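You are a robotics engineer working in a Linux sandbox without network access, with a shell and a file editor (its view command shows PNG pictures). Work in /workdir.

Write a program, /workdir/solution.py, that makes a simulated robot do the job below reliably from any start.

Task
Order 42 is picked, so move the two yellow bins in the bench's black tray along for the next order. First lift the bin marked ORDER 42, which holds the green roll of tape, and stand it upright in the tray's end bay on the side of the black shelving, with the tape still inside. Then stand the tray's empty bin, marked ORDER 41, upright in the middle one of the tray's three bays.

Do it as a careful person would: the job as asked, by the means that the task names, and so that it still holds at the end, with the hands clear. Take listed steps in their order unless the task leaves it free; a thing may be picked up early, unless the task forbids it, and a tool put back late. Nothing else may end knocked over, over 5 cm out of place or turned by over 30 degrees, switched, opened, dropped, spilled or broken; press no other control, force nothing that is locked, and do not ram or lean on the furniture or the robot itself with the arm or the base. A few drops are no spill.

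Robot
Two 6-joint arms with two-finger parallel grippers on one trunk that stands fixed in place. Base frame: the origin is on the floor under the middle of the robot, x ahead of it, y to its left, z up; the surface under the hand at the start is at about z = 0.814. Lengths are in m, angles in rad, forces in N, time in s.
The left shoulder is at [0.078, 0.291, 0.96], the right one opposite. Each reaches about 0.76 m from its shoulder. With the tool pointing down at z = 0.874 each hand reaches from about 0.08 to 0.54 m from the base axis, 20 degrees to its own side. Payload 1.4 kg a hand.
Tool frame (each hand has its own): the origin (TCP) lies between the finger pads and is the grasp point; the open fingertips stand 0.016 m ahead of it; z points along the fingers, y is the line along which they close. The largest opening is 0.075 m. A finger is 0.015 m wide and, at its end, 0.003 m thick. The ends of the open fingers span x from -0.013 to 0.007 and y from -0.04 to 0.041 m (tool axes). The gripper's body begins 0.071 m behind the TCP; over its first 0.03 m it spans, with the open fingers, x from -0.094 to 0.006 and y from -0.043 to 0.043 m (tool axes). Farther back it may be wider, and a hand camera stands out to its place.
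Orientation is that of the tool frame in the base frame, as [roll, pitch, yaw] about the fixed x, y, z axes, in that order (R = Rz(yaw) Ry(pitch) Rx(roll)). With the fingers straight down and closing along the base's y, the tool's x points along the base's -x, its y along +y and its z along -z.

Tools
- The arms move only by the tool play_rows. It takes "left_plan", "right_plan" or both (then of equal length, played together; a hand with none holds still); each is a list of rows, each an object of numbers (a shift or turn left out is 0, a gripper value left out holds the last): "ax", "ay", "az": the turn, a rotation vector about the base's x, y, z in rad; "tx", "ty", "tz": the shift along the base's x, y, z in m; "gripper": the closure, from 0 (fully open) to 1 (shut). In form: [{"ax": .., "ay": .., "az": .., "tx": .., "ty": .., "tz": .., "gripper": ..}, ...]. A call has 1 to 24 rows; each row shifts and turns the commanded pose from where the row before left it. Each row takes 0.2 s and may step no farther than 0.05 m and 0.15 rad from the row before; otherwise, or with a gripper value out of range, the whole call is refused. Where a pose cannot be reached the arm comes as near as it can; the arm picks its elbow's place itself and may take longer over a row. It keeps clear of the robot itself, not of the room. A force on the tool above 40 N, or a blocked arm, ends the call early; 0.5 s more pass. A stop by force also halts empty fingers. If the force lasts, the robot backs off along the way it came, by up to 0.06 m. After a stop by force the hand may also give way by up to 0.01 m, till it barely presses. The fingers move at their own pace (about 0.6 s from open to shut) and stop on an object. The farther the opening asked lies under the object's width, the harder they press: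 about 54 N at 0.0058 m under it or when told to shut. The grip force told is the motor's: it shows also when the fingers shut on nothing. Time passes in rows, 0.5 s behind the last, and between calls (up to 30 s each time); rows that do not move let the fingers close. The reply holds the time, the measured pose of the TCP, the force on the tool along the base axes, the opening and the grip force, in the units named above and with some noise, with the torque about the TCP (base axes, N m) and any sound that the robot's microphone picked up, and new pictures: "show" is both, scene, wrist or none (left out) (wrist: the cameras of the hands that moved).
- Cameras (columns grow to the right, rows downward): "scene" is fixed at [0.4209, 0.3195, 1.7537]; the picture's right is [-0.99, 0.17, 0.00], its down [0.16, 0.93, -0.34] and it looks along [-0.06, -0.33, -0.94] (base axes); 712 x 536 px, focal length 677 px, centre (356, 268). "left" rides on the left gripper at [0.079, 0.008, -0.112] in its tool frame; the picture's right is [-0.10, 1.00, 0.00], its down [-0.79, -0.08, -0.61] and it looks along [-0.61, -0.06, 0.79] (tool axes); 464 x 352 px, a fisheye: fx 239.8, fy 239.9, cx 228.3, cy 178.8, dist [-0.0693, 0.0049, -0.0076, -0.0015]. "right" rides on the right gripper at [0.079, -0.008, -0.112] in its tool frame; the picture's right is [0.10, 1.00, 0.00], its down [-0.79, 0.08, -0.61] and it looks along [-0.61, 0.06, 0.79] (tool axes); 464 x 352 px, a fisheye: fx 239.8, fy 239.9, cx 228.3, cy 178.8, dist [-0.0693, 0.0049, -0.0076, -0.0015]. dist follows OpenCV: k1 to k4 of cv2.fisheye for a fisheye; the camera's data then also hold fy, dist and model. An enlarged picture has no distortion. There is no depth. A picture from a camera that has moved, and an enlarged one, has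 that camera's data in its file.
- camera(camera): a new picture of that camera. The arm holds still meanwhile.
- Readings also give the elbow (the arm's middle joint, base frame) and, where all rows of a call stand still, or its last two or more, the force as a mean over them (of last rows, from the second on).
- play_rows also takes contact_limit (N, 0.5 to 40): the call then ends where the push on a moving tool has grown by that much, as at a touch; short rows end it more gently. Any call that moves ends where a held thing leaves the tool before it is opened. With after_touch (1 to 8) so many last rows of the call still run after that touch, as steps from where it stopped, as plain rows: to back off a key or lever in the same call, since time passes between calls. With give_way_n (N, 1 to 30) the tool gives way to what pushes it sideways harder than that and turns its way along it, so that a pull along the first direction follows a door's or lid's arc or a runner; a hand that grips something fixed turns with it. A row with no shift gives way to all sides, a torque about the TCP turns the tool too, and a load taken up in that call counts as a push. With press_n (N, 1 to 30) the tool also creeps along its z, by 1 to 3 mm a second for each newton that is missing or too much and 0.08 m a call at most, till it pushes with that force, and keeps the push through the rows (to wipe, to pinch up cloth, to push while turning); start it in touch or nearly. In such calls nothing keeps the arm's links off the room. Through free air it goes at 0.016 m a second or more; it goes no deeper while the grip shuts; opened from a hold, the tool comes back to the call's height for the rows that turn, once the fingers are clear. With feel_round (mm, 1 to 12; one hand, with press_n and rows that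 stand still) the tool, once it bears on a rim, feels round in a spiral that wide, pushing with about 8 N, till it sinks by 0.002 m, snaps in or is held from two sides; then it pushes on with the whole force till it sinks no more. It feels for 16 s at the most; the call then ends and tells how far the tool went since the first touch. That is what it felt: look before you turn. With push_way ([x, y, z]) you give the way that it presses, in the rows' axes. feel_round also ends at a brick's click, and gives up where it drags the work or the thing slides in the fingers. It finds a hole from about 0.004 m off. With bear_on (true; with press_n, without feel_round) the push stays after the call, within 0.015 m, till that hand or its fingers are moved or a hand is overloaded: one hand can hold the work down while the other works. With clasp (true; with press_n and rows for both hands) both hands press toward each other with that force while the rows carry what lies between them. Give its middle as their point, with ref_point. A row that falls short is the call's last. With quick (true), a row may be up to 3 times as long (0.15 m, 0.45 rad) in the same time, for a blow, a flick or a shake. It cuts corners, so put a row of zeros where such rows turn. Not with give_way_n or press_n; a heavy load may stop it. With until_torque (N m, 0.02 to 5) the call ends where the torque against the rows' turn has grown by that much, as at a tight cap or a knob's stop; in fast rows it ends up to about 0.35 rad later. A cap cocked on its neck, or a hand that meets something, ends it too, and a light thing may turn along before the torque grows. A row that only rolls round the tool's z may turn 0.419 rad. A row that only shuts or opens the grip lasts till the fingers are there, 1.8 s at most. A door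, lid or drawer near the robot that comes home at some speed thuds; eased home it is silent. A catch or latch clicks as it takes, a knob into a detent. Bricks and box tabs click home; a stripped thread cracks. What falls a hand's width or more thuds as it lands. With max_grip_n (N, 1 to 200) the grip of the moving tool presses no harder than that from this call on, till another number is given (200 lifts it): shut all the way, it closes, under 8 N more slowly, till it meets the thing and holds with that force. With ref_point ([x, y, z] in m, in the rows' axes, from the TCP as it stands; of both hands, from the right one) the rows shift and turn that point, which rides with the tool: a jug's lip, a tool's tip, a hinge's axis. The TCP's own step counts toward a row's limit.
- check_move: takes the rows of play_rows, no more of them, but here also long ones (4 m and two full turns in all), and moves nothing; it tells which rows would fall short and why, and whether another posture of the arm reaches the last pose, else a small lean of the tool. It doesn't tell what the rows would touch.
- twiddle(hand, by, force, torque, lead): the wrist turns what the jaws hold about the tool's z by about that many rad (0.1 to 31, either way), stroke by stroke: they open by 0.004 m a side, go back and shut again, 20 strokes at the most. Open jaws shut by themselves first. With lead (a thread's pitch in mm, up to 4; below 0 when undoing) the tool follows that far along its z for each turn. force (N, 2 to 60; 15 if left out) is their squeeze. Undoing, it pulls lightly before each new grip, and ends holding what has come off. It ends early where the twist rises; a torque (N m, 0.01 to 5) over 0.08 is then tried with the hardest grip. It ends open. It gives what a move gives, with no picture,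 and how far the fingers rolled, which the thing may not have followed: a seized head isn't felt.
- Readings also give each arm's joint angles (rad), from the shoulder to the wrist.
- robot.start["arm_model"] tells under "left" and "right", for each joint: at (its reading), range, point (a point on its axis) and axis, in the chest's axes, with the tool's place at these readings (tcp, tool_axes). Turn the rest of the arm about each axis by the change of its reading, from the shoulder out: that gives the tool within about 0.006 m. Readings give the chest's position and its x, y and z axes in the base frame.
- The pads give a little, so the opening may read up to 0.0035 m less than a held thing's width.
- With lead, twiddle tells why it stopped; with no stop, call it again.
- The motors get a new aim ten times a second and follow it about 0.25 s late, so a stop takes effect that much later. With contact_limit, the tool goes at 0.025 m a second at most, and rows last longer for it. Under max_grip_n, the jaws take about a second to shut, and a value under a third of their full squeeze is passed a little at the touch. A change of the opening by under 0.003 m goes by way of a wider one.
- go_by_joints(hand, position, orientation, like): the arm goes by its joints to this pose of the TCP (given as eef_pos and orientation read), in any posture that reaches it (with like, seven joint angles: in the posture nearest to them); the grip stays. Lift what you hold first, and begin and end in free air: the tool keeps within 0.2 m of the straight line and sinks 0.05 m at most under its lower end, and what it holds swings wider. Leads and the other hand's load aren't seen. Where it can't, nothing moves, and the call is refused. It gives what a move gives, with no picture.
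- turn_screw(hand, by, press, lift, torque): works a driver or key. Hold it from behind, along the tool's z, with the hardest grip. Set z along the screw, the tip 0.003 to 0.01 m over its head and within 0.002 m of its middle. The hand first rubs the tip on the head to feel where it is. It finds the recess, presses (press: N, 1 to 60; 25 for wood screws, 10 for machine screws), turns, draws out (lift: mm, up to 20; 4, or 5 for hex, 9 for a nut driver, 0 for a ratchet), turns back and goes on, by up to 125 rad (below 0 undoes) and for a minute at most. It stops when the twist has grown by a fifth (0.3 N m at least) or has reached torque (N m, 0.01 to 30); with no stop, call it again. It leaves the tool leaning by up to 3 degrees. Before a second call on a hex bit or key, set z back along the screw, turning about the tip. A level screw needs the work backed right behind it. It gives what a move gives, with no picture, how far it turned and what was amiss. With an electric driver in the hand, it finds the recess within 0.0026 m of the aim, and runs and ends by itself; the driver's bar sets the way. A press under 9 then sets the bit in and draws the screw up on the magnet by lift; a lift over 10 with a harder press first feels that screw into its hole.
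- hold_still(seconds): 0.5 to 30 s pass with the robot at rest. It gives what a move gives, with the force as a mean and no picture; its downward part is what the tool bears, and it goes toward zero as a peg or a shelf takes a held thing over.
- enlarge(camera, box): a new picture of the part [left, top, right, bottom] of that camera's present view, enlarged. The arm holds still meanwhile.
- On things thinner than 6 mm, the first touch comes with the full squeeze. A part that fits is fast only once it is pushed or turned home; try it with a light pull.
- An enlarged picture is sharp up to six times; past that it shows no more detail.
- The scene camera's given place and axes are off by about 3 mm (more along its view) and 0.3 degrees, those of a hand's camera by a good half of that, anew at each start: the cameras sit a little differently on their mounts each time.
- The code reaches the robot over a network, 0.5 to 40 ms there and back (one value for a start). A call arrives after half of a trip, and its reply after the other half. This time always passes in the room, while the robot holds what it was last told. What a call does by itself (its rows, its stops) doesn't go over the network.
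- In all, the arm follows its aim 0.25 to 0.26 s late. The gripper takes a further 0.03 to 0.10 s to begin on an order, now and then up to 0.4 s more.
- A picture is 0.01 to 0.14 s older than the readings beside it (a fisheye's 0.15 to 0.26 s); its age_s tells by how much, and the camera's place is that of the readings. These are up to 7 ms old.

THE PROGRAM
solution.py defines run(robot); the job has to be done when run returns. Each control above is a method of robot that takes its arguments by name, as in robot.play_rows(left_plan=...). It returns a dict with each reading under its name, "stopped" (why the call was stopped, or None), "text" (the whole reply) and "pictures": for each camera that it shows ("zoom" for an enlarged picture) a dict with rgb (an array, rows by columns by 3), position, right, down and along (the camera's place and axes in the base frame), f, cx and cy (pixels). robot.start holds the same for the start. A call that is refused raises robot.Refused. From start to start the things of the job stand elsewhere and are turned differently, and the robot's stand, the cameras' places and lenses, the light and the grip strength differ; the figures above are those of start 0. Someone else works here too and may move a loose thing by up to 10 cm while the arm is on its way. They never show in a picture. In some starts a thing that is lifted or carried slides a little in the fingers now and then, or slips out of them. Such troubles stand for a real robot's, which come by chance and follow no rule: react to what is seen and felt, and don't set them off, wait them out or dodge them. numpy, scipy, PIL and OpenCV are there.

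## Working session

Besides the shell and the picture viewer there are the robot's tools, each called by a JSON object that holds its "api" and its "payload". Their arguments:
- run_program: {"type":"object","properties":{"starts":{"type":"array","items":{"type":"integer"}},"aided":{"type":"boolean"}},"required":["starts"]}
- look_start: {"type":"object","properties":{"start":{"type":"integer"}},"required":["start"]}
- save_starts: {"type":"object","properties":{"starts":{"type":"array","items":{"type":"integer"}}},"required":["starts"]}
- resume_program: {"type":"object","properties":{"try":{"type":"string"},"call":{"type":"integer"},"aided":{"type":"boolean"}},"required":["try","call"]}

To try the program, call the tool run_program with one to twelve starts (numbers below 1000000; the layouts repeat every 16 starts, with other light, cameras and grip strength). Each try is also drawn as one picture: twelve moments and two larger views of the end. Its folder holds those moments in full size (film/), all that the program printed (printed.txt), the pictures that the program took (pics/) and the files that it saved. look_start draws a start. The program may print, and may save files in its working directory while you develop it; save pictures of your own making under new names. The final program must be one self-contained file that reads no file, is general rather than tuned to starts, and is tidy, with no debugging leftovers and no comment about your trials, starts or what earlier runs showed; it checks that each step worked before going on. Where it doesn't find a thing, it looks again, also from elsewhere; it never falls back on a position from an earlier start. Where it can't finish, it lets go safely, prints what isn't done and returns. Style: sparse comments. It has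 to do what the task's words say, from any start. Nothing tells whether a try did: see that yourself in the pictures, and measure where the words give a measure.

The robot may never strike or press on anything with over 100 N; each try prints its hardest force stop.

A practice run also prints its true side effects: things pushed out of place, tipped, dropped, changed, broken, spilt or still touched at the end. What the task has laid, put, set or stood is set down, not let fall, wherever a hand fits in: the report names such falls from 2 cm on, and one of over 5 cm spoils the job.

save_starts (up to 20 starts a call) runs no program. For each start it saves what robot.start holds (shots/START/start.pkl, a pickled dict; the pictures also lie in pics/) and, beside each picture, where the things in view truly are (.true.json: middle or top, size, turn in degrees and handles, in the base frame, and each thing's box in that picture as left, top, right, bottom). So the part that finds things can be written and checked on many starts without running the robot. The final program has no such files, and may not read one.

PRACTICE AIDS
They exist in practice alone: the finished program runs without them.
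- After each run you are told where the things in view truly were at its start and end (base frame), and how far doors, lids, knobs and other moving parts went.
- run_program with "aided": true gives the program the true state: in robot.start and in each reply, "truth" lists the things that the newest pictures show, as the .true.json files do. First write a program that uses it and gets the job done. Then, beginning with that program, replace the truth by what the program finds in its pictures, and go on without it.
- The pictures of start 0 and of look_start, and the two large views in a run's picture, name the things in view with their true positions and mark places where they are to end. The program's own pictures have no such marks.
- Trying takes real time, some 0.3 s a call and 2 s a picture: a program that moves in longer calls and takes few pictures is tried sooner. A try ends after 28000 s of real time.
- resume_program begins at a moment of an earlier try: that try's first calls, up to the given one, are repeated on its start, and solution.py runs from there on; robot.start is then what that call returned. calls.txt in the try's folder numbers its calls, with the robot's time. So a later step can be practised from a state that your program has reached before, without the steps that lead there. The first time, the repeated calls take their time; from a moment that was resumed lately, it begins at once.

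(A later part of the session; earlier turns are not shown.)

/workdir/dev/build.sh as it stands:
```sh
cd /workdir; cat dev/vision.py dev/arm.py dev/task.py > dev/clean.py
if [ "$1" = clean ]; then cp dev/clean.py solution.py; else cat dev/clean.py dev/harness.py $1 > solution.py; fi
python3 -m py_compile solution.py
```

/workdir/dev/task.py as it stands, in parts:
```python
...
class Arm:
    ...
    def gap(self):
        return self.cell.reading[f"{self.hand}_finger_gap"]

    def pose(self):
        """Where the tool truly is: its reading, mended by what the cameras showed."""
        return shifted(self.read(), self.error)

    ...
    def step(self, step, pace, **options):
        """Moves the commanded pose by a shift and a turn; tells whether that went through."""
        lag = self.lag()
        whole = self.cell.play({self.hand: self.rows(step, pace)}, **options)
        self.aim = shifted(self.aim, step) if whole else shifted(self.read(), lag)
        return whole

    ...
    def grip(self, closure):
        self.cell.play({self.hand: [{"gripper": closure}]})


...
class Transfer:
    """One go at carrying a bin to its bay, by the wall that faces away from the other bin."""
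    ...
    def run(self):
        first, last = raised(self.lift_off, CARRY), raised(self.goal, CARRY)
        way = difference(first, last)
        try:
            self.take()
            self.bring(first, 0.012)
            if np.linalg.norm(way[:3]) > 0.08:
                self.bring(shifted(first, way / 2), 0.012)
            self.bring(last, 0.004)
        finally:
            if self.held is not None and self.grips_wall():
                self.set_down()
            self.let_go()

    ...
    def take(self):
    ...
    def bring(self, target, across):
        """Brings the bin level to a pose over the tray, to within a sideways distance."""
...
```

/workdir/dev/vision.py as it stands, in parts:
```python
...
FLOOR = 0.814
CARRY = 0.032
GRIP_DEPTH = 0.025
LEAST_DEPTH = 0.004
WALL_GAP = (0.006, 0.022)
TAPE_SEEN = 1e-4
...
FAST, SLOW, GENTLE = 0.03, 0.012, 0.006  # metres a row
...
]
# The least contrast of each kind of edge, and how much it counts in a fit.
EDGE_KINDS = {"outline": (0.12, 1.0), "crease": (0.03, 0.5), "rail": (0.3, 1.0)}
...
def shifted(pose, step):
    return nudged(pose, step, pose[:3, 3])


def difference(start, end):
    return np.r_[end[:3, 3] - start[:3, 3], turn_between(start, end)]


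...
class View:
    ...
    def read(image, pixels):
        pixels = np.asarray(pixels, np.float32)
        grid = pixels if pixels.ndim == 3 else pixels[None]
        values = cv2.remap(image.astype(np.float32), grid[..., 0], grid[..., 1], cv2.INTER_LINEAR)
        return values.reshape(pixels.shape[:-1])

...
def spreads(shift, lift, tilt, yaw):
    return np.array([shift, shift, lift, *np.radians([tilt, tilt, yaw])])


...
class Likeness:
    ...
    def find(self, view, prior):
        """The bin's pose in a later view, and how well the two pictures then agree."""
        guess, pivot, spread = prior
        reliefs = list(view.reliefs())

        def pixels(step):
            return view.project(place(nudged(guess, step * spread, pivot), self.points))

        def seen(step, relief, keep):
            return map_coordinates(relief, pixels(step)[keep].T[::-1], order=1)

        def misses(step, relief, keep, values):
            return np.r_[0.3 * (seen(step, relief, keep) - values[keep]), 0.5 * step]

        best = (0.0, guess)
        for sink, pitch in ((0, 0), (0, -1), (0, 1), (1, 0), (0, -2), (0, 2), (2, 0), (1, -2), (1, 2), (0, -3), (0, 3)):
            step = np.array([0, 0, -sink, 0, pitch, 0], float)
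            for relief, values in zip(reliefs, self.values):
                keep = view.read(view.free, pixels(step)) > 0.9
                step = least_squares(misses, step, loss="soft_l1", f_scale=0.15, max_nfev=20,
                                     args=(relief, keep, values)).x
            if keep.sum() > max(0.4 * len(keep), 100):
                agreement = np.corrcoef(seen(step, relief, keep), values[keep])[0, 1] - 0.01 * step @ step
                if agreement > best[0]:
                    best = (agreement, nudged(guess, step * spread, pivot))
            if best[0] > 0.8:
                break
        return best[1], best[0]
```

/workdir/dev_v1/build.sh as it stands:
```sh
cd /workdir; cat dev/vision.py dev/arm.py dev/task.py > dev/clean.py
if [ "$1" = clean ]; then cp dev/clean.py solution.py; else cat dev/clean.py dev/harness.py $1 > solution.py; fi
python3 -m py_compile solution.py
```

View /tmp/m.png

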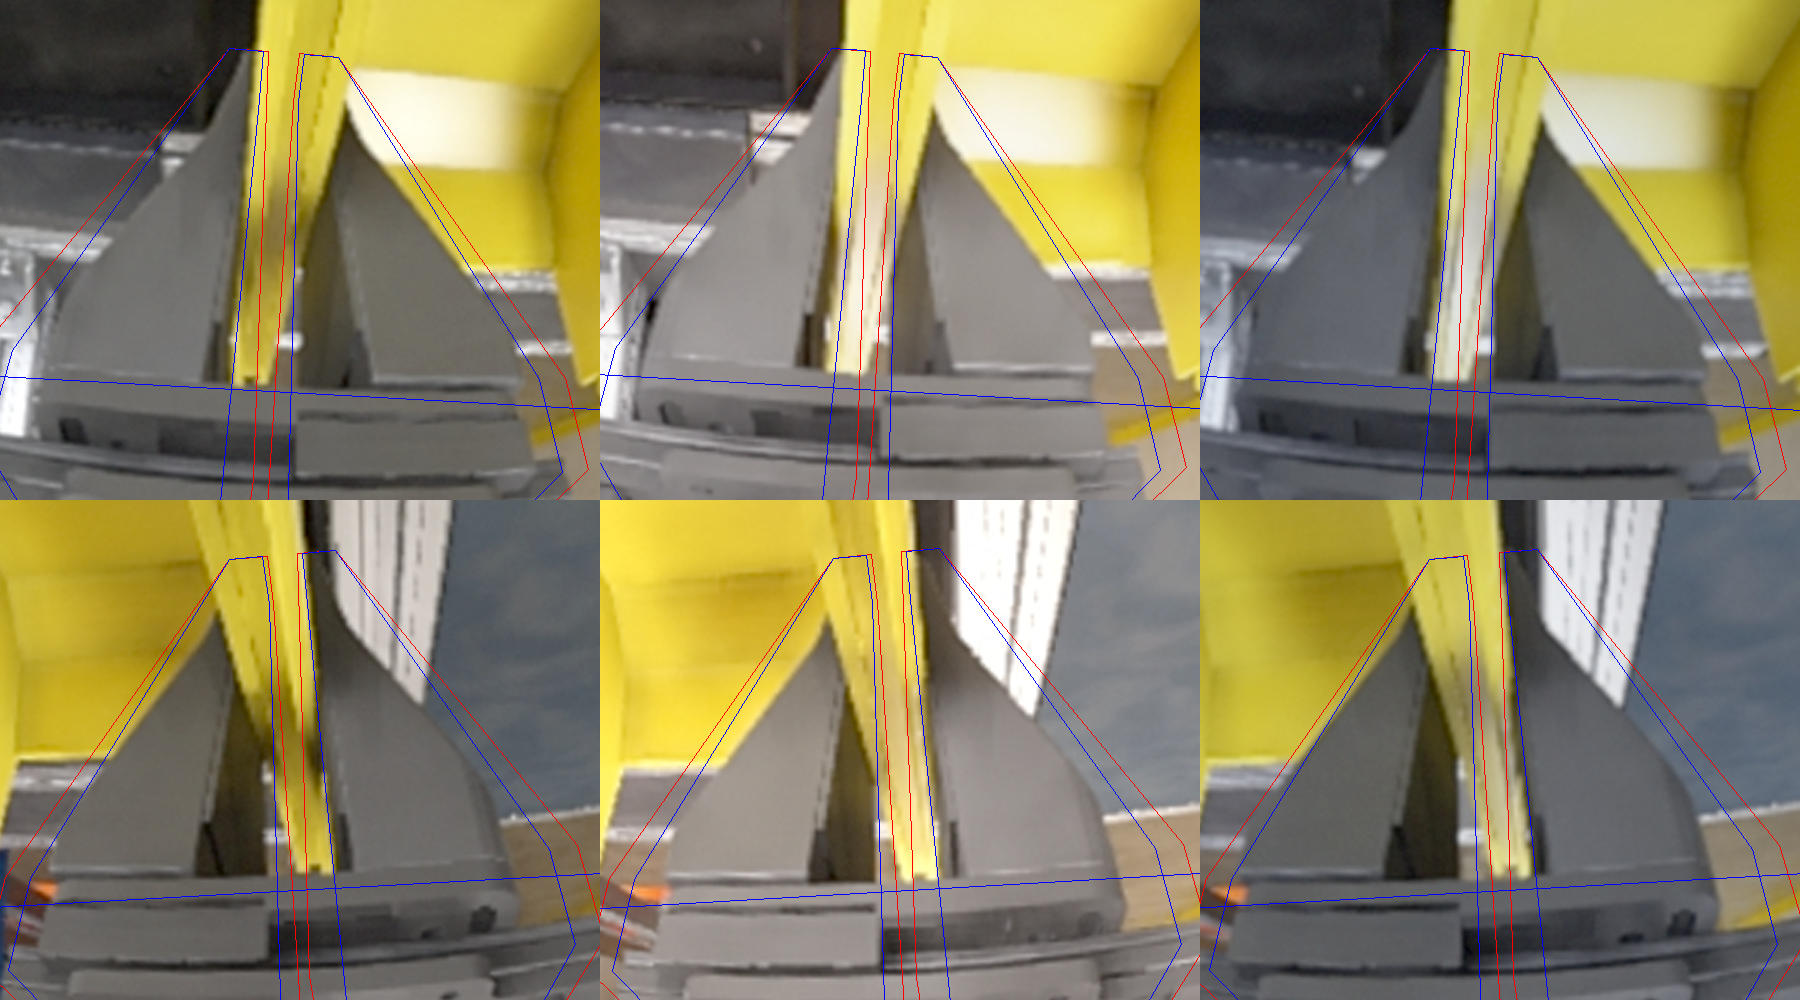

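```bash
cd /workdir && python3 - <<'E'
p='dev/task.py'; s=open(p).read()
s=s.replace('''        way = difference(first, last)
        try:
            self.take()
            self.bring(first, 0.012)
            if np.linalg.norm(way[:3]) > 0.08:
                self.bring(shifted(first, way / 2), 0.012)
            self.bring(last, 0.004)
''','''        way = difference(first, last)
        legs = int(np.ceil(np.linalg.norm(way[:3]) / LEG))
        try:
            self.take()
            for leg in range(legs):
                self.bring(shifted(first, way * leg / legs), 0.012)
            self.bring(last, 0.004)
''')
open(p,'w').write(s)
p='dev/vision.py'; s=open(p).read()
s=s.replace("LEAST_DEPTH = 0.004\n","LEAST_DEPTH = 0.008\n").replace("CARRY = 0.032\n","CARRY = 0.032\nLEG = 0.047\n")
s=s.replace("((0, 0), (0, -1), (0, 1), (1, 0), (0, -2), (0, 2), (2, 0), (1, -2), (1, 2), (0, -3), (0, 3))","SLIDES")
s=s.replace('''# The least contrast''','''# How a bin may have slid in the fingers: down and about their closing line, in spreads.
SLIDES = [(0, 0), (0, -1), (0, 1), (1, 0), (0, -2), (0, 2), (2, 0), (3, 0), (1, -2), (1, 2), (0, -3), (0, 3)]
# The least contrast''')
open(p,'w').write(s)
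E
cat > dev/drop.py <<'E'

# ===== practice: deliberate drops =====
_rng = None; _count = {}; _at = {}
_bring = Transfer.bring
def _b(tr, target, across):
    global _rng
    if _rng is None: _rng = np.random.default_rng(int(abs(tr.cell.scene.eye.sum()) * 1e6))
    n = _count[tr.name] = _count.get(tr.name, -1) + 1
    at = _at.setdefault(tr.name, _rng.integers(1, 5))
    if n == at:
        tool = target @ np.linalg.inv(tr.held); share = _rng.uniform(0.1, 0.9)
        tr.arm.step(difference(tr.arm.pose(), tool) * share, SLOW)
        tr.arm.grip(0.7)
        if _rng.random() < 0.5: tr.arm.step(np.array([0, 0, 0.012, 0, 0, 0]), SLOW)
        tr.arm.grip(1.0)
        print(f'DROP {tr.name} leg {n} share {share:.2f} gap {tr.arm.gap()*1000:.1f}')
    return _bring(tr, target, across)
Transfer.bring = _b
E
sh dev/build.sh dev/drop.py
```

```text
(no output)
```

{"api": "run_program", "payload": {"starts": [16,18,21,23,28,29], "aided": true}}

```text
start 16: the program ran to its end; ended at 187 s after 139 calls; force stops 0; side effects: none; picture: runs/011_start16/film.png
truly, at the start (base frame, m): parts bin middle [0.45, 0.066, 0.877], turned -89.0 degrees; right tray bay top [0.433, -0.106, 0.814], turned -90.0 degrees; parts bin middle [0.452, 0.233, 0.877], turned -90.0 degrees; middle tray bay top [0.433, 0.062, 0.814], turned -90.0 degrees; insulating tape middle [0.436, 0.066, 0.827], turned -90.0 degrees
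truly, at the end (base frame, m): parts bin middle [0.428, -0.108, 0.877], turned -90.0 degrees; right tray bay top [0.433, -0.106, 0.814], turned -90.0 degrees; parts bin middle [0.434, 0.058, 0.877], turned -91.0 degrees; middle tray bay top [0.433, 0.062, 0.814], turned -90.0 degrees; insulating tape middle [0.417, -0.08, 0.827], turned -92.0 degrees
truly, parts that move: clamp lever turns from 0 (shut) to 75 (open) degrees: 0 at the start, 0 to 0 on the way, 0 at the end; tablet holder slides from 0 (shut) to 60 (open) mm: -0 at the start, -0 to -0 on the way, -0 at the end
DROP ORDER 42 leg 1 share 0.34 gap 2.3
track! #29 t=38 est [438  29 916] y-0.3 t1.6 f35 TRUE d[ -1 -11  33] y0 t5 f0 err[-7 9 4 | -0.1 -1.9 2.5] lag[-9 -19 -13 | -4.9 3.3 -0.0] gap2.3
Looking again: ORDER 42 slipped out of the fingers.
DROP ORDER 41 leg 3 share 0.31 gap 11.7
Done: ORDER 42 stands in the end bay with its tape, and ORDER 41 in the middle bay.

start 18: the program ran to its end; ended at 144 s after 126 calls; force stops 0; side effects: none; picture: runs/011_start18/film.png
truly, at the start (base frame, m): parts bin middle [0.398, 0.066, 0.877], turned -89.0 degrees; right tray bay top [0.433, -0.106, 0.814], turned -90.0 degrees; parts bin middle [0.399, 0.233, 0.877], turned -90.0 degrees; middle tray bay top [0.433, 0.063, 0.814], turned -90.0 degrees; insulating tape middle [0.385, 0.066, 0.827], turned -90.0 degrees
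truly, at the end (base frame, m): parts bin middle [0.433, -0.103, 0.877], turned -90.0 degrees; right tray bay top [0.433, -0.106, 0.814], turned -90.0 degrees; parts bin middle [0.432, 0.063, 0.877], turned -90.0 degrees; middle tray bay top [0.433, 0.063, 0.814], turned -90.0 degrees; insulating tape middle [0.419, -0.118, 0.827], turned -87.0 degrees
truly, parts that move: clamp lever turns from 0 (shut) to 75 (open) degrees: 0 at the start, 0 to 0 on the way, 0 at the end
DROP ORDER 42 leg 1 share 0.10 gap 0.0
track! #29 t=32 est [424  27 911] y-0.5 t0.4 f32 TRUE d[  8 -42  34] y-3 t0 f0 err[-0 6 -5 | -0.2 -2.5 1.1] lag[2 -1 4 | 0.2 -0.4 0.4] gap0.0
Looking again: ORDER 42 slipped out of the fingers.
DROP ORDER 41 leg 4 share 0.74 gap 11.4
track! #116 t=128 est [439  65 896] y0.4 t1.6 f15 TRUE d[5 4 2] y0 t2 f13 err[-7 4 3 | 0.1 -2.3 -0.5] lag[6 -5 13 | -1.8 -2.4 -0.4] gap11.2 L0.67 0.99
Looking again: ORDER 41 has slid to the fingertips.
Done: ORDER 42 stands in the end bay with its tape, and ORDER 41 in the middle bay.

start 21: the program ran to its end; ended at 171 s after 126 calls; force stops 0; side effects: none; picture: runs/011_start21/film.png
truly, at the start (base frame, m): parts bin middle [0.56, -0.034, 0.877], turned -89.0 degrees; right tray bay top [0.533, -0.206, 0.814], turned -90.0 degrees; parts bin middle [0.562, 0.133, 0.877], turned -90.0 degrees; middle tray bay top [0.533, -0.038, 0.814], turned -90.0 degrees; insulating tape middle [0.547, -0.034, 0.827], turned -90.0 degrees
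truly, at the end (base frame, m): parts bin middle [0.529, -0.212, 0.877], turned -89.0 degrees; right tray bay top [0.533, -0.206, 0.814], turned -90.0 degrees; parts bin middle [0.537, -0.042, 0.877], turned -90.0 degrees; middle tray bay top [0.533, -0.038, 0.814], turned -90.0 degrees; insulating tape middle [0.522, -0.201, 0.827], turned -85.0 degrees; parts bin middle [0.22, -0.733, 1.061], turned -179.0 degrees
truly, parts that move: tare key slides from 0 (shut) to 2 (open) mm: -0 at the start, -0 to -0 on the way, -0 at the end; clamp lever turns from 0 (shut) to 75 (open) degrees: 0 at the start, 0 to 0 on the way, 0 at the end; tablet holder slides from 0 (shut) to 60 (open) mm: -0 at the start, -0 to -0 on the way, -0 at the end
DROP ORDER 42 leg 4 share 0.77 gap 0.0
track! #37 t=49 est [ 538 -207  921] y0.1 t1.8 f39 TRUE d[  9 -10  43] y0 t1 f0 err[-0 -1 0 | 0.7 1.2 -2.5] lag[-9 -14 -30 | -2.6 5.1 -0.9] gap0.0
Looking again: ORDER 42 slipped out of the fingers.
DROP ORDER 41 leg 1 share 0.73 gap 10.8
track! #80 t=105 est [551  86 908] y0.1 t0.8 f29 TRUE d[ 1 -3 20] y0 t6 f3 err[5 -15 2 | -3.1 -0.8 -2.6] lag[-30 6 -35 | 4.4 8.9 -1.5] gap11.4 L0.37
Looking again: ORDER 41 cannot be made out in the fingers.
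Done: ORDER 42 stands in the end bay with its tape, and ORDER 41 in the middle bay.

start 23: the program ran to its end; ended at 254 s after 187 calls; force stops 0; side effects: none; picture: runs/011_start23/film.png
truly, at the start (base frame, m): parts bin middle [0.508, -0.034, 0.877], turned -89.0 degrees; right tray bay top [0.483, -0.206, 0.814], turned -90.0 degrees; parts bin middle [0.511, 0.133, 0.877], turned -90.0 degrees; middle tray bay top [0.483, -0.038, 0.814], turned -90.0 degrees; insulating tape middle [0.495, -0.034, 0.827], turned -90.0 degrees
truly, at the end (base frame, m): parts bin middle [0.48, -0.208, 0.877], turned -90.0 degrees; right tray bay top [0.483, -0.206, 0.814], turned -90.0 degrees; parts bin middle [0.495, -0.039, 0.877], turned -89.0 degrees; middle tray bay top [0.483, -0.038, 0.814], turned -90.0 degrees; insulating tape middle [0.465, -0.18, 0.827], turned -93.0 degrees
truly, parts that move: tare key slides from 0 (shut) to 2 (open) mm: -0 at the start, -0 to -0 on the way, -0 at the end; clamp lever turns from 0 (shut) to 75 (open) degrees: 0 at the start, 0 to 0 on the way, 0 at the end
DROP ORDER 42 leg 2 share 0.30 gap 12.1
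track! #35 t=39 est [ 486 -114  894] y0.2 t2.7 f13 TRUE d[ 1 -1  2] y0 t3 f11 err[1 -2 -1 | 0.0 0.8 0.7] lag[-13 -12 -9 | -3.2 3.4 -0.4] gap11.4 L0.81 0.83
Looking again: ORDER 42 has slid to the fingertips.
sight! #83 t=100 est [511 134 878] y0.3 t0.0 f0 TRUE d[26 11  1] y-1 t0 f0 err[18 11 -4 | 0.8 0.5 3.4] lag[-0 1 -5 | -0.2 0.7 -0.5] gap75.0 0.98
take!  #83 t=100 est [511 134 878] y0.3 t0.0 f0 TRUE d[26 11  1] y-1 t0 f0 err[18 11 -4 | 0.8 0.5 3.4] lag[-0 1 -5 | -0.2 0.7 -0.5] gap75.0 0.98
Looking again: ORDER 41 is not where the hand expected it.
DROP ORDER 41 leg 2 share 0.39 gap 10.6
track! #122 t=153 est [481  36 896] y0.3 t3.3 f14 TRUE d[ 0 -1  4] y0 t2 f12 err[-1 5 -1 | -0.4 1.8 1.2] lag[-7 -7 -47 | 0.8 5.0 0.2] gap10.7 L0.50 0.94
Looking again: ORDER 41 has slid to the fingertips.
Done: ORDER 42 stands in the end bay with its tape, and ORDER 41 in the middle bay.

start 28: the program ran to its end; ended at 156 s after 116 calls; force stops 0; side effects: none; picture: runs/011_start28/film.png
truly, at the start (base frame, m): parts bin middle [0.512, -0.034, 0.877], turned -89.0 degrees; right tray bay top [0.483, -0.206, 0.814], turned -90.0 degrees; parts bin middle [0.514, 0.133, 0.877], turned -90.0 degrees; middle tray bay top [0.483, -0.038, 0.814], turned -90.0 degrees; insulating tape middle [0.499, -0.034, 0.827], turned -90.0 degrees
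truly, at the end (base frame, m): parts bin middle [0.484, -0.203, 0.877], turned -90.0 degrees; right tray bay top [0.483, -0.206, 0.814], turned -90.0 degrees; parts bin middle [0.479, -0.039, 0.877], turned -89.0 degrees; middle tray bay top [0.483, -0.038, 0.814], turned -90.0 degrees; insulating tape middle [0.472, -0.198, 0.827], turned -92.0 degrees
truly, parts that move: tare key slides from 0 (shut) to 2 (open) mm: -0 at the start, -0 to -0 on the way, -0 at the end; clamp lever turns from 0 (shut) to 75 (open) degrees: 0 at the start, 0 to 0 on the way, 0 at the end; tablet holder slides from 0 (shut) to 60 (open) mm: -0 at the start, -0 to -0 on the way, -0 at the end
DROP ORDER 42 leg 4 share 0.73 gap 11.1
track! #47 t=62 est [ 485 -211  883] y0.7 t0.3 f5 TRUE d[ 1 -8  5] y0 t0 f0 err[6 -3 0 | 0.8 1.9 1.1] lag[-3 -4 -5 | -0.7 1.4 -0.7] gap11.1 L0.71 0.98
Looking again: ORDER 42 has slid to the fingertips.
DROP ORDER 41 leg 4 share 0.20 gap 11.4
track! #104 t=139 est [480 -47 906] y0.9 t3.6 f21 TRUE d[ 0 -7  5] y0 t4 f14 err[-7 -18 9 | -0.4 -3.9 2.1] lag[7 -5 18 | -2.1 -2.6 0.3] gap10.9 L0.70 0.97
Looking again: ORDER 41 has slid to the fingertips.
Done: ORDER 42 stands in the end bay with its tape, and ORDER 41 in the middle bay.

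start 29: the program ran to its end; ended at 195 s after 157 calls; force stops 0; side effects: none; picture: runs/011_start29/film.png
truly, at the start (base frame, m): parts bin middle [0.573, 0.066, 0.877], turned -89.0 degrees; right tray bay top [0.533, -0.106, 0.814], turned -90.0 degrees; parts bin middle [0.574, 0.233, 0.877], turned -90.0 degrees; middle tray bay top [0.533, 0.062, 0.814], turned -90.0 degrees; insulating tape middle [0.559, 0.066, 0.827], turned -90.0 degrees
truly, at the end (base frame, m): parts bin middle [0.533, -0.111, 0.877], turned -90.0 degrees; right tray bay top [0.533, -0.106, 0.814], turned -90.0 degrees; parts bin middle [0.534, 0.057, 0.877], turned -90.0 degrees; middle tray bay top [0.533, 0.062, 0.814], turned -90.0 degrees; parts bin middle [0.22, -0.633, 1.061], turned -179.0 degrees; insulating tape middle [0.52, -0.139, 0.827], turned -91.0 degrees
truly, parts that move: clamp lever turns from 0 (shut) to 75 (open) degrees: 0 at the start, 0 to 0 on the way, 0 at the end; tablet holder slides from 0 (shut) to 60 (open) mm: -0 at the start, -0 to -0 on the way, -0 at the end
DROP ORDER 42 leg 4 share 0.67 gap 0.0
track! #37 t=42 est [ 528 -105  912] y0.3 t0.4 f34 TRUE d[ -5 -16  27] y-2 t6 f-1 err[-6 4 -4 | 0.4 0.4 -2.7] lag[2 -2 -2 | -0.1 0.2 0.1] gap0.0
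Looking again: ORDER 42 slipped out of the fingers.
DROP ORDER 41 leg 1 share 0.17 gap 0.0
track! #105 t=133 est [544 191 910] y0.2 t0.2 f32 TRUE d[-10 -42  33] y3 t0 f0 err[-2 0 -1 | 2.5 -0.6 -1.2] lag[-1 -1 2 | 0.0 -0.2 0.2] gap0.0
Looking again: ORDER 41 slipped out of the fingers.
Done: ORDER 42 stands in the end bay with its tape, and ORDER 41 in the middle bay.
```

```bash
cd /workdir; for s in 23 16; do echo == $s; sed -E 's/t=[0-9]+ //; s/ err\[[^]]*\]//' runs/011_start$s/trace.txt | cut -c1-200; done
```

```text
== 23
survey #5 est [509 -34 878] y0.9 t0.0 f0 TRUE d[1 0 1] y1 t0 f0 in bay frame [29 175 0 | -0.0 -0.0 0.8] True 1.00 0.78 0.98 0.78
survey #5 est [511 134 878] y0.3 t0.0 f0 TRUE d[0 1 1] y0 t0 f0 in bay frame [31 174 0 | -0.0 -0.0 0.2] True 1.00 0.78 0.98 0.78
sight  #8 est [509 -34 878] y0.9 t0.0 f0 TRUE d[1 0 1] y1 t0 f0 lag[0 1 -2 | -0.5 0.6 -0.0] gap75.1  0.99 0.87
sight  #12 est [509 -34 878] y0.9 t0.0 f0 TRUE d[1 0 1] y1 t0 f0 lag[1 -2 -6 | -0.0 0.3 -0.2] gap75.1  0.95 0.71
take   #15 est [509 -34 878] y0.9 t0.0 f0 TRUE d[1 3 0] y1 t0 f0 lag[1 -1 -5 | -0.8 0.3 0.0] gap10.8 grasp[-9 -67 102 | 1.1 -22.2 -0.1] 0.95 0.71
track  #20 est [493 -43 908] y-0.2 t3.4 f26 TRUE d[0 0 4] y0 t4 f21 lag[5 8 19 | 2.6 -3.0 -0.2] gap10.0 grasp[-9 -66 103 | 3.4 -22.1 -0.4] L0.89 0.89
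track  #23 est [493 -32 910] y0.4 t0.5 f32 TRUE d[0 0 3] y0 t1 f28 lag[6 6 17 | 2.9 -2.8 -0.3] gap10.0 grasp[-9 -66 103 | 3.4 -22.1 -0.3] L0.92 0.89
track  #26 est [490 -74 911] y-0.4 t0.4 f33 TRUE d[ 0 -1  4] y0 t1 f28 lag[7 4 17 | 2.4 -2.8 -0.0] gap10.0 grasp[-9 -66 103 | 3.5 -22.2 -0.5] L0.91 0.93
DROP ORDER 42 leg 2 share 0.30 gap 12.1
track! #35 est [ 486 -114  894] y0.2 t2.7 f13 TRUE d[ 1 -1  2] y0 t3 f11 lag[-13 -12 -9 | -3.2 3.4 -0.4] gap11.4 L0.81 0.83
set_down#38 est [ 479 -120  894] y-0.6 t3.7 f12 TRUE d[ 2 -1  1] y-1 t4 f9 lag[-4 -5 -3 | -1.0 0.7 0.4] gap11.4 F[4.5, 1.8, 2.4]
Looking again: ORDER 42 has slid to the fingertips.
survey #45 est [ 477 -106  890] y-1.1 t11.9 f-1 TRUE d[ 1 -1  1] y-1 t11 f-1 in bay frame [-4 89 14 | -11.9 -0.3 -1.2] True 1.00 0.81 0.97 0.84
survey #45 est [511 134 878] y0.3 t0.0 f0 TRUE d[0 1 1] y0 t0 f0 in bay frame [31 174 0 | -0.0 -0.0 0.2] True 1.00 0.81 0.97 0.84
sight  #48 est [ 477 -106  890] y-1.1 t11.9 f-1 TRUE d[ 1 -1  1] y-1 t11 f-1 lag[1 3 -1 | -0.7 0.4 -0.3] gap74.8  0.97 0.93
sight  #52 est [ 477 -106  890] y-1.1 t11.9 f-1 TRUE d[ 1 -1  1] y-1 t11 f-1 lag[1 -1 -5 | 0.0 0.9 0.4] gap74.8  0.95 0.91
take   #54 est [ 477 -106  890] y-1.1 t11.9 f-1 TRUE d[ 0 -3  1] y-1 t11 f-1 lag[-0 -3 -4 | -0.6 0.8 -0.1] gap11.2 grasp[-8 -63 103 | 0.6 -22.2 -0.2] 0.95 0.91
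track  #60 est [ 477 -120  909] y0.5 t1.1 f30 TRUE d[0 0 4] y1 t1 f26 lag[7 7 18 | 2.4 -3.3 -0.2] gap10.8 grasp[-9 -63 105 | 0.9 -22.6 -0.2] L0.87 0.96
track  #64 est [ 480 -161  911] y-0.0 t0.5 f33 TRUE d[ 0 -1  3] y0 t1 f29 lag[6 4 14 | 1.7 -2.8 0.2] gap10.8 grasp[-9 -63 106 | 0.9 -23.1 -0.2] L0.84 0.89
track  #67 est [ 480 -207  910] y0.2 t1.3 f31 TRUE d[0 0 3] y0 t1 f28 lag[7 4 14 | 1.7 -2.8 0.2] gap10.8 grasp[-9 -63 106 | 0.8 -23.1 -0.1] L0.83 0.98
set_down#70 est [ 479 -207  881] y0.5 t1.0 f2 TRUE d[-1  1  3] y0 t0 f0 lag[7 4 2 | 0.4 -0.7 -0.1] gap10.8 F[-5.1, -0.5, -1.8]
survey #77 est [ 481 -210  878] y0.3 t0.0 f0 TRUE d[ 1 -2  1] y0 t0 f0 in bay frame [0 -1 0 | -0.0 0.0 0.2] True 0.97 0.85 1.00 0.81
survey #77 est [511 134 878] y0.3 t0.0 f0 TRUE d[0 1 1] y0 t0 f0 in bay frame [31 174 0 | -0.0 -0.0 0.2] True 0.97 0.85 1.00 0.81
sight  #80 est [511 134 878] y0.3 t0.0 f0 TRUE d[26 11  1] y-1 t0 f0 lag[1 -2 -1 | 0.1 0.3 0.1] gap75.0  0.95 0.70
sight! #83 est [511 134 878] y0.3 t0.0 f0 TRUE d[26 11  1] y-1 t0 f0 lag[-0 1 -5 | -0.2 0.7 -0.5] gap75.0 0.98
take!  #83 est [511 134 878] y0.3 t0.0 f0 TRUE d[26 11  1] y-1 t0 f0 lag[-0 1 -5 | -0.2 0.7 -0.5] gap75.0 0.98
Looking again: ORDER 41 is not where the hand expected it.
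survey #90 est [ 481 -210  878] y0.3 t0.0 f0 TRUE d[ 1 -2  1] y0 t0 f0 in bay frame [0 -1 0 | -0.0 0.0 0.2] True 0.97 0.84 0.97 0.77
survey #90 est [485 124 878] y-0.6 t0.0 f0 TRUE d[0 1 1] y-1 t0 f0 in bay frame [5 164 0 | -0.0 0.0 -0.7] True 0.97 0.84 0.97 0.77
sight  #93 est [485 124 878] y-0.6 t0.0 f0 TRUE d[0 1 1] y-1 t0 f0 lag[3 -2 -1 | 0.2 0.3 -0.1] gap75.2  0.98 0.78
sight  #97 est [485 124 878] y-0.6 t0.0 f0 TRUE d[0 1 1] y-1 t0 f0 lag[1 1 -5 | 0.1 0.6 -0.2] gap75.2  0.97 0.76
take   #102 est [485 124 878] y-0.6 t0.0 f0 TRUE d[ 0  3 -1] y-1 t1 f0 lag[-1 5 1 | 1.2 0.3 -0.3] gap9.9 grasp[-9 63 101 | -1.1 -21.8 0.4] 0.97 0.76
track  #107 est [483 127 909] y0.3 t2.7 f28 TRUE d[0 0 3] y0 t4 f24 lag[8 -6 17 | -2.1 -2.8 -0.3] gap9.8 grasp[-9 62 101 | -2.6 -22.2 0.8] L0.72 0.94
track  #112 est [482  82 910] y0.1 t0.2 f32 TRUE d[-1 -1  3] y0 t1 f27 lag[7 -5 6 | -1.4 -1.1 -0.2] gap9.8 grasp[-9 62 100 | -2.8 -22.5 0.7] L0.66 0.96
DROP ORDER 41 leg 2 share 0.39 gap 10.6
track! #122 est [481  36 896] y0.3 t3.3 f14 TRUE d[ 0 -1  4] y0 t2 f12 lag[-7 -7 -47 | 0.8 5.0 0.2] gap10.7 L0.50 0.94
set_down#125 est [482  35 899] y0.3 t3.5 f15 TRUE d[ 1 -1  7] y0 t2 f12 lag[-7 -6 -7 | -0.4 1.6 0.2] gap10.7 F[1.1, 2.9, 1.0]
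Looking again: ORDER 41 has slid to the fingertips.
survey #132 est [ 481 -210  878] y0.3 t0.0 f0 TRUE d[ 1 -2  1] y0 t0 f0 in bay frame [0 -1 0 | -0.0 0.0 0.2] True 0.95 0.92 0.97 0.84
survey #132 est [479  25 890] y0.9 t9.9 f1 TRUE d[0 0 1] y1 t10 f-1 in bay frame [-1 76 14 | 9.8 -0.3 0.8] True 0.95 0.92 0.97 0.84
sight  #135 est [479  25 890] y0.9 t9.9 f1 TRUE d[0 0 1] y1 t10 f-1 lag[1 2 -1 | 0.8 0.4 0.2] gap75.0  0.99 0.88
sight  #139 est [479  25 890] y0.9 t9.9 f1 TRUE d[0 0 1] y1 t10 f-1 lag[-0 0 -4 | 0.1 0.5 -0.1] gap75.0  0.96 0.89
take   #144 est [479  25 890] y0.9 t9.9 f1 TRUE d[ 0 -1  0] y1 t12 f-1 lag[-0 3 1 | 1.1 -0.2 0.1] gap10.3 grasp[-10 63 103 | -0.5 -21.9 0.2] 0.96 0.89
track  #150 est [478  36 910] y0.2 t2.7 f27 TRUE d[ 1 -3  5] y0 t4 f20 lag[7 -6 18 | -2.3 -2.8 0.1] gap10.1 grasp[-12 63 103 | -0.0 -26.1 -0.2] L0.57 0.87
track  #155 est [475  -3 905] y0.2 t5.7 f17 TRUE d[-7 -5 -1] y0 t3 f22 lag[6 -6 7 | -1.4 -1.7 0.1] gap10.1 grasp[-11 63 110 | 1.0 -31.9 -0.6] L0.53 0.46
track  #160 est [476  -3 905] y-0.2 t1.2 f25 TRUE d[-9 -5 -2] y0 t8 f9 lag[7 -4 22 | -2.2 -3.3 0.2] gap10.1 grasp[-9 63 112 | 1.3 -32.8 -0.5] L0.60 0.60
track  #165 est [482 -42 908] y0.1 t4.0 f23 TRUE d[-8 -8 -5] y1 t10 f11 lag[6 -6 8 | -1.5 -1.9 0.6] gap10.1 grasp[-10 63 113 | 1.5 -34.2 -0.9] L0.60 0.72
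track  #170 est [476 -41 903] y-0.1 t1.8 f22 TRUE d[-12  -8  -8] y1 t14 f-1 lag[6 -4 22 | -2.3 -3.3 0.2] gap10.1 grasp[-8 63 116 | 1.9 -36.0 -0.8] L0.57 0.51
track  #173 est [477 -40 912] y0.0 t0.6 f33 TRUE d[-13  -8  -6] y1 t15 f4 lag[7 -6 21 | -2.2 -3.4 0.1] gap10.1 grasp[-6 63 115 | 2.0 -35.3 -0.7] L0.56 0.50
set_down#180 est [490 -49 893] y0.7 t6.3 f2 TRUE d[-7 -9 -7] y2 t10 f-3 lag[-2 -0 -3 | 0.4 0.1 -0.3] gap10.1 F[3.5, -2.4, 3.4]
survey #187 est [ 481 -210  878] y0.3 t0.0 f0 TRUE d[ 1 -2  1] y0 t0 f0 in bay frame [0 -1 0 | -0.0 0.0 0.2] True 0.94 0.75 0.97 0.85
survey #187 est [496 -39 878] y1.1 t0.0 f0 TRUE d[1 0 1] y1 t0 f0 in bay frame [16 1 0 | -0.0 0.0 1.0] True 0.94 0.75 0.97 0.85
Done: ORDER 42 stands in the end bay with its tape, and ORDER 41 in the middle bay.
== 16
survey #5 est [444  69 878] y0.7 t0.0 f0 TRUE d[-6  3  1] y1 t0 f0 in bay frame [16 174 0 | 0.0 0.0 0.7] True 1.00 1.00 0.87 0.88
survey #5 est [446 236 878] y0.4 t0.0 f0 TRUE d[-6  3  1] y0 t0 f0 in bay frame [18 173 0 | 0.0 -0.0 0.4] True 1.00 1.00 0.87 0.88
sight  #8 est [444  69 878] y0.7 t0.0 f0 TRUE d[-6  3  1] y1 t0 f0 lag[1 2 -3 | -0.3 0.2 -0.0] gap75.0  0.99 0.94
sight  #12 est [444  69 878] y0.7 t0.0 f0 TRUE d[-6  3  1] y1 t0 f0 lag[1 -1 -7 | -0.2 0.9 0.3] gap75.0  0.97 0.84
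take   #16 est [444  69 878] y0.7 t0.0 f0 TRUE d[-6  1 -1] y1 t1 f0 lag[-1 -4 -4 | -1.3 0.4 0.0] gap10.2 grasp[-8 -63 102 | 1.0 -21.9 -0.3] 0.97 0.84
track  #22 est [439  69 908] y-0.5 t1.8 f27 TRUE d[-5  3  1] y0 t3 f25 lag[4 6 17 | 2.6 -2.5 -0.1] gap9.9 grasp[-8 -61 104 | 1.7 -21.5 -0.2] L0.71 0.95
DROP ORDER 42 leg 1 share 0.34 gap 2.3
track! #29 est [438  29 916] y-0.3 t1.6 f35 TRUE d[ -1 -11  33] y0 t5 f0 lag[-9 -19 -13 | -4.9 3.3 -0.0] gap2.3
Looking again: ORDER 42 slipped out of the fingers.
survey #36 est [433  48 878] y0.0 t0.0 f0 TRUE d[-6  3  1] y0 t0 f0 in bay frame [6 153 0 | 0.0 0.0 -0.0] True 0.87 0.87 1.00 1.00
survey #36 est [446 236 878] y0.5 t0.0 f0 TRUE d[-6  3  1] y0 t0 f0 in bay frame [18 173 0 | 0.0 -0.0 0.4] True 0.87 0.87 1.00 1.00
sight  #39 est [433  48 878] y0.0 t0.0 f0 TRUE d[-6  3  1] y0 t0 f0 lag[2 2 -1 | -0.3 0.2 -0.1] gap74.8  0.96 0.90
sight  #43 est [433  48 878] y0.0 t0.0 f0 TRUE d[-6  3  1] y0 t0 f0 lag[1 -1 -6 | -0.3 0.5 0.2] gap74.8  0.99 0.85
take   #46 est [433  48 878] y0.0 t0.0 f0 TRUE d[-6  1  0] y0 t1 f0 lag[-1 -3 -3 | -1.1 0.4 0.3] gap10.0 grasp[-8 -63 100 | 0.9 -22.0 -0.2] 0.99 0.85
track  #51 est [433  48 897] y0.2 t0.9 f18 TRUE d[-6  2  3] y0 t1 f14 lag[5 7 15 | 2.3 -2.5 -0.1] gap10.9 grasp[-9 -63 111 | 1.2 -21.1 -0.1] L0.72 0.88
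track  #55 est [430  49 907] y0.2 t0.3 f30 TRUE d[-6  2  1] y0 t1 f27 lag[5 6 20 | 3.1 -2.6 -0.3] gap10.9 grasp[-9 -63 113 | 0.6 -21.1 0.2] L0.74 0.88
track  #59 est [430   9 911] y-0.1 t0.2 f33 TRUE d[-5  2  2] y0 t0 f32 lag[6 4 15 | 2.3 -2.6 0.1] gap10.9 grasp[-10 -63 110 | 1.4 -21.4 -0.2] L0.72 0.93
track  #62 est [430 -31 912] y-0.2 t0.4 f34 TRUE d[-6  2  3] y0 t0 f31 lag[5 5 14 | 2.4 -2.7 0.4] gap10.9 grasp[-10 -62 108 | 2.6 -21.4 -0.7] L0.75 0.99
track  #65 est [428 -67 910] y0.5 t0.1 f32 TRUE d[-5  3  2] y0 t0 f29 lag[5 5 13 | 2.2 -2.5 0.0] gap10.9 grasp[-10 -63 109 | 2.5 -21.3 -0.7] L0.73 1.00
track  #68 est [ 428 -105  910] y-0.2 t0.2 f32 TRUE d[-5  2  2] y0 t1 f29 lag[6 5 13 | 1.8 -2.5 0.2] gap10.9 grasp[-10 -63 109 | 2.5 -21.3 -0.8] L0.72 1.00
set_down#71 est [ 430 -104  880] y0.1 t0.2 f2 TRUE d[2 4 3] y0 t0 f0 lag[4 4 1 | 0.5 -0.5 -0.0] gap10.9 F[-2.9, -2.1, -1.1]
survey #78 est [ 423 -106  878] y-0.4 t0.0 f0 TRUE d[-5  2  1] y0 t0 f0 in bay frame [-4 -1 0 | -0.0 0.0 -0.4] True 1.00 0.99 1.00 1.00
survey #78 est [446 236 878] y0.4 t0.0 f0 TRUE d[-6  3  1] y0 t0 f0 in bay frame [18 173 0 | 0.0 -0.0 0.4] True 1.00 0.99 1.00 1.00
sight  #81 est [446 236 878] y0.4 t0.0 f0 TRUE d[-6  3  1] y0 t0 f0 lag[2 -0 2 | -0.1 -0.4 -0.0] gap75.0  1.00 1.00
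sight  #85 est [446 236 878] y0.4 t0.0 f0 TRUE d[-6  3  1] y0 t0 f0 lag[-0 -0 -4 | 0.5 0.6 0.1] gap75.0  0.99 0.98
take   #88 est [446 236 878] y0.4 t0.0 f0 TRUE d[-6  2  0] y0 t0 f0 lag[-1 1 -4 | 0.7 0.7 -0.0] gap11.0 grasp[-8 65 103 | -0.2 -22.4 0.2] 0.99 0.98
track  #93 est [435 242 906] y0.3 t3.9 f24 TRUE d[-6  3  2] y0 t4 f21 lag[8 -4 15 | -1.1 -3.3 -0.0] gap10.5 grasp[-9 64 103 | -3.4 -22.2 0.3] L0.82 0.94
track  #99 est [438 235 912] y-0.3 t0.7 f33 TRUE d[-5  3  1] y0 t1 f32 lag[5 -2 5 | -0.9 -1.3 -0.0] gap10.5 grasp[-11 64 103 | -3.3 -22.1 0.1] L0.79 0.97
track  #103 est [434 195 911] y0.3 t1.2 f31 TRUE d[-6  2  1] y0 t1 f29 lag[4 -4 4 | -1.0 -1.2 0.2] gap10.1 grasp[-11 64 100 | -3.5 -20.8 0.3] L0.78 0.91
track  #107 est [433 149 909] y0.3 t0.3 f31 TRUE d[-6  3  2] y0 t1 f29 lag[5 -5 6 | -1.1 -1.4 0.3] gap10.1 grasp[-10 64 100 | -3.7 -20.6 0.1] L0.74 0.88
DROP ORDER 41 leg 3 share 0.31 gap 11.7
track  #113 est [428 106 900] y0.7 t2.4 f20 TRUE d[-5  2  6] y1 t2 f12 lag[6 -6 7 | -1.5 -1.5 0.4] gap11.7 grasp[-10 63 103 | -7.2 -23.7 1.3] L0.52 0.91
track  #117 est [429 103 908] y0.4 t0.7 f30 TRUE d[-6  1  7] y0 t1 f22 lag[7 -3 12 | -2.1 -2.0 -0.2] gap11.6 grasp[-13 63 102 | -7.6 -24.0 1.9] L0.62 0.84
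track  #121 est [429  65 914] y0.2 t1.8 f34 TRUE d[-5  1 10] y0 t1 f24 lag[6 -7 7 | -1.6 -1.4 0.2] gap11.6 grasp[-16 64 102 | -7.6 -24.7 2.6] L0.54 0.77
track  #125 est [428  63 908] y0.4 t1.0 f29 TRUE d[-6  1 11] y0 t3 f13 lag[5 -6 13 | -1.8 -2.4 0.2] gap11.6 grasp[-17 64 102 | -7.4 -25.1 2.3] L0.58 0.78
set_down#132 est [433  62 886] y0.5 t1.6 f5 TRUE d[-1  3  6] y-1 t2 f0 lag[1 -4 -3 | -0.3 0.2 0.1] gap11.3 F[-1.6, 2.1, 0.7]
survey #139 est [ 423 -106  878] y-0.4 t0.0 f0 TRUE d[-5  2  1] y0 t0 f0 in bay frame [-4 -1 0 | -0.0 0.0 -0.4] True 0.89 0.89 1.00 1.00
survey #139 est [428  60 878] y-0.8 t0.0 f0 TRUE d[-6  2  1] y-1 t0 f0 in bay frame [1 -3 0 | -0.0 0.0 -0.8] True 0.89 0.89 1.00 1.00
Done: ORDER 42 stands in the end bay with its tape, and ORDER 41 in the middle bay.
```

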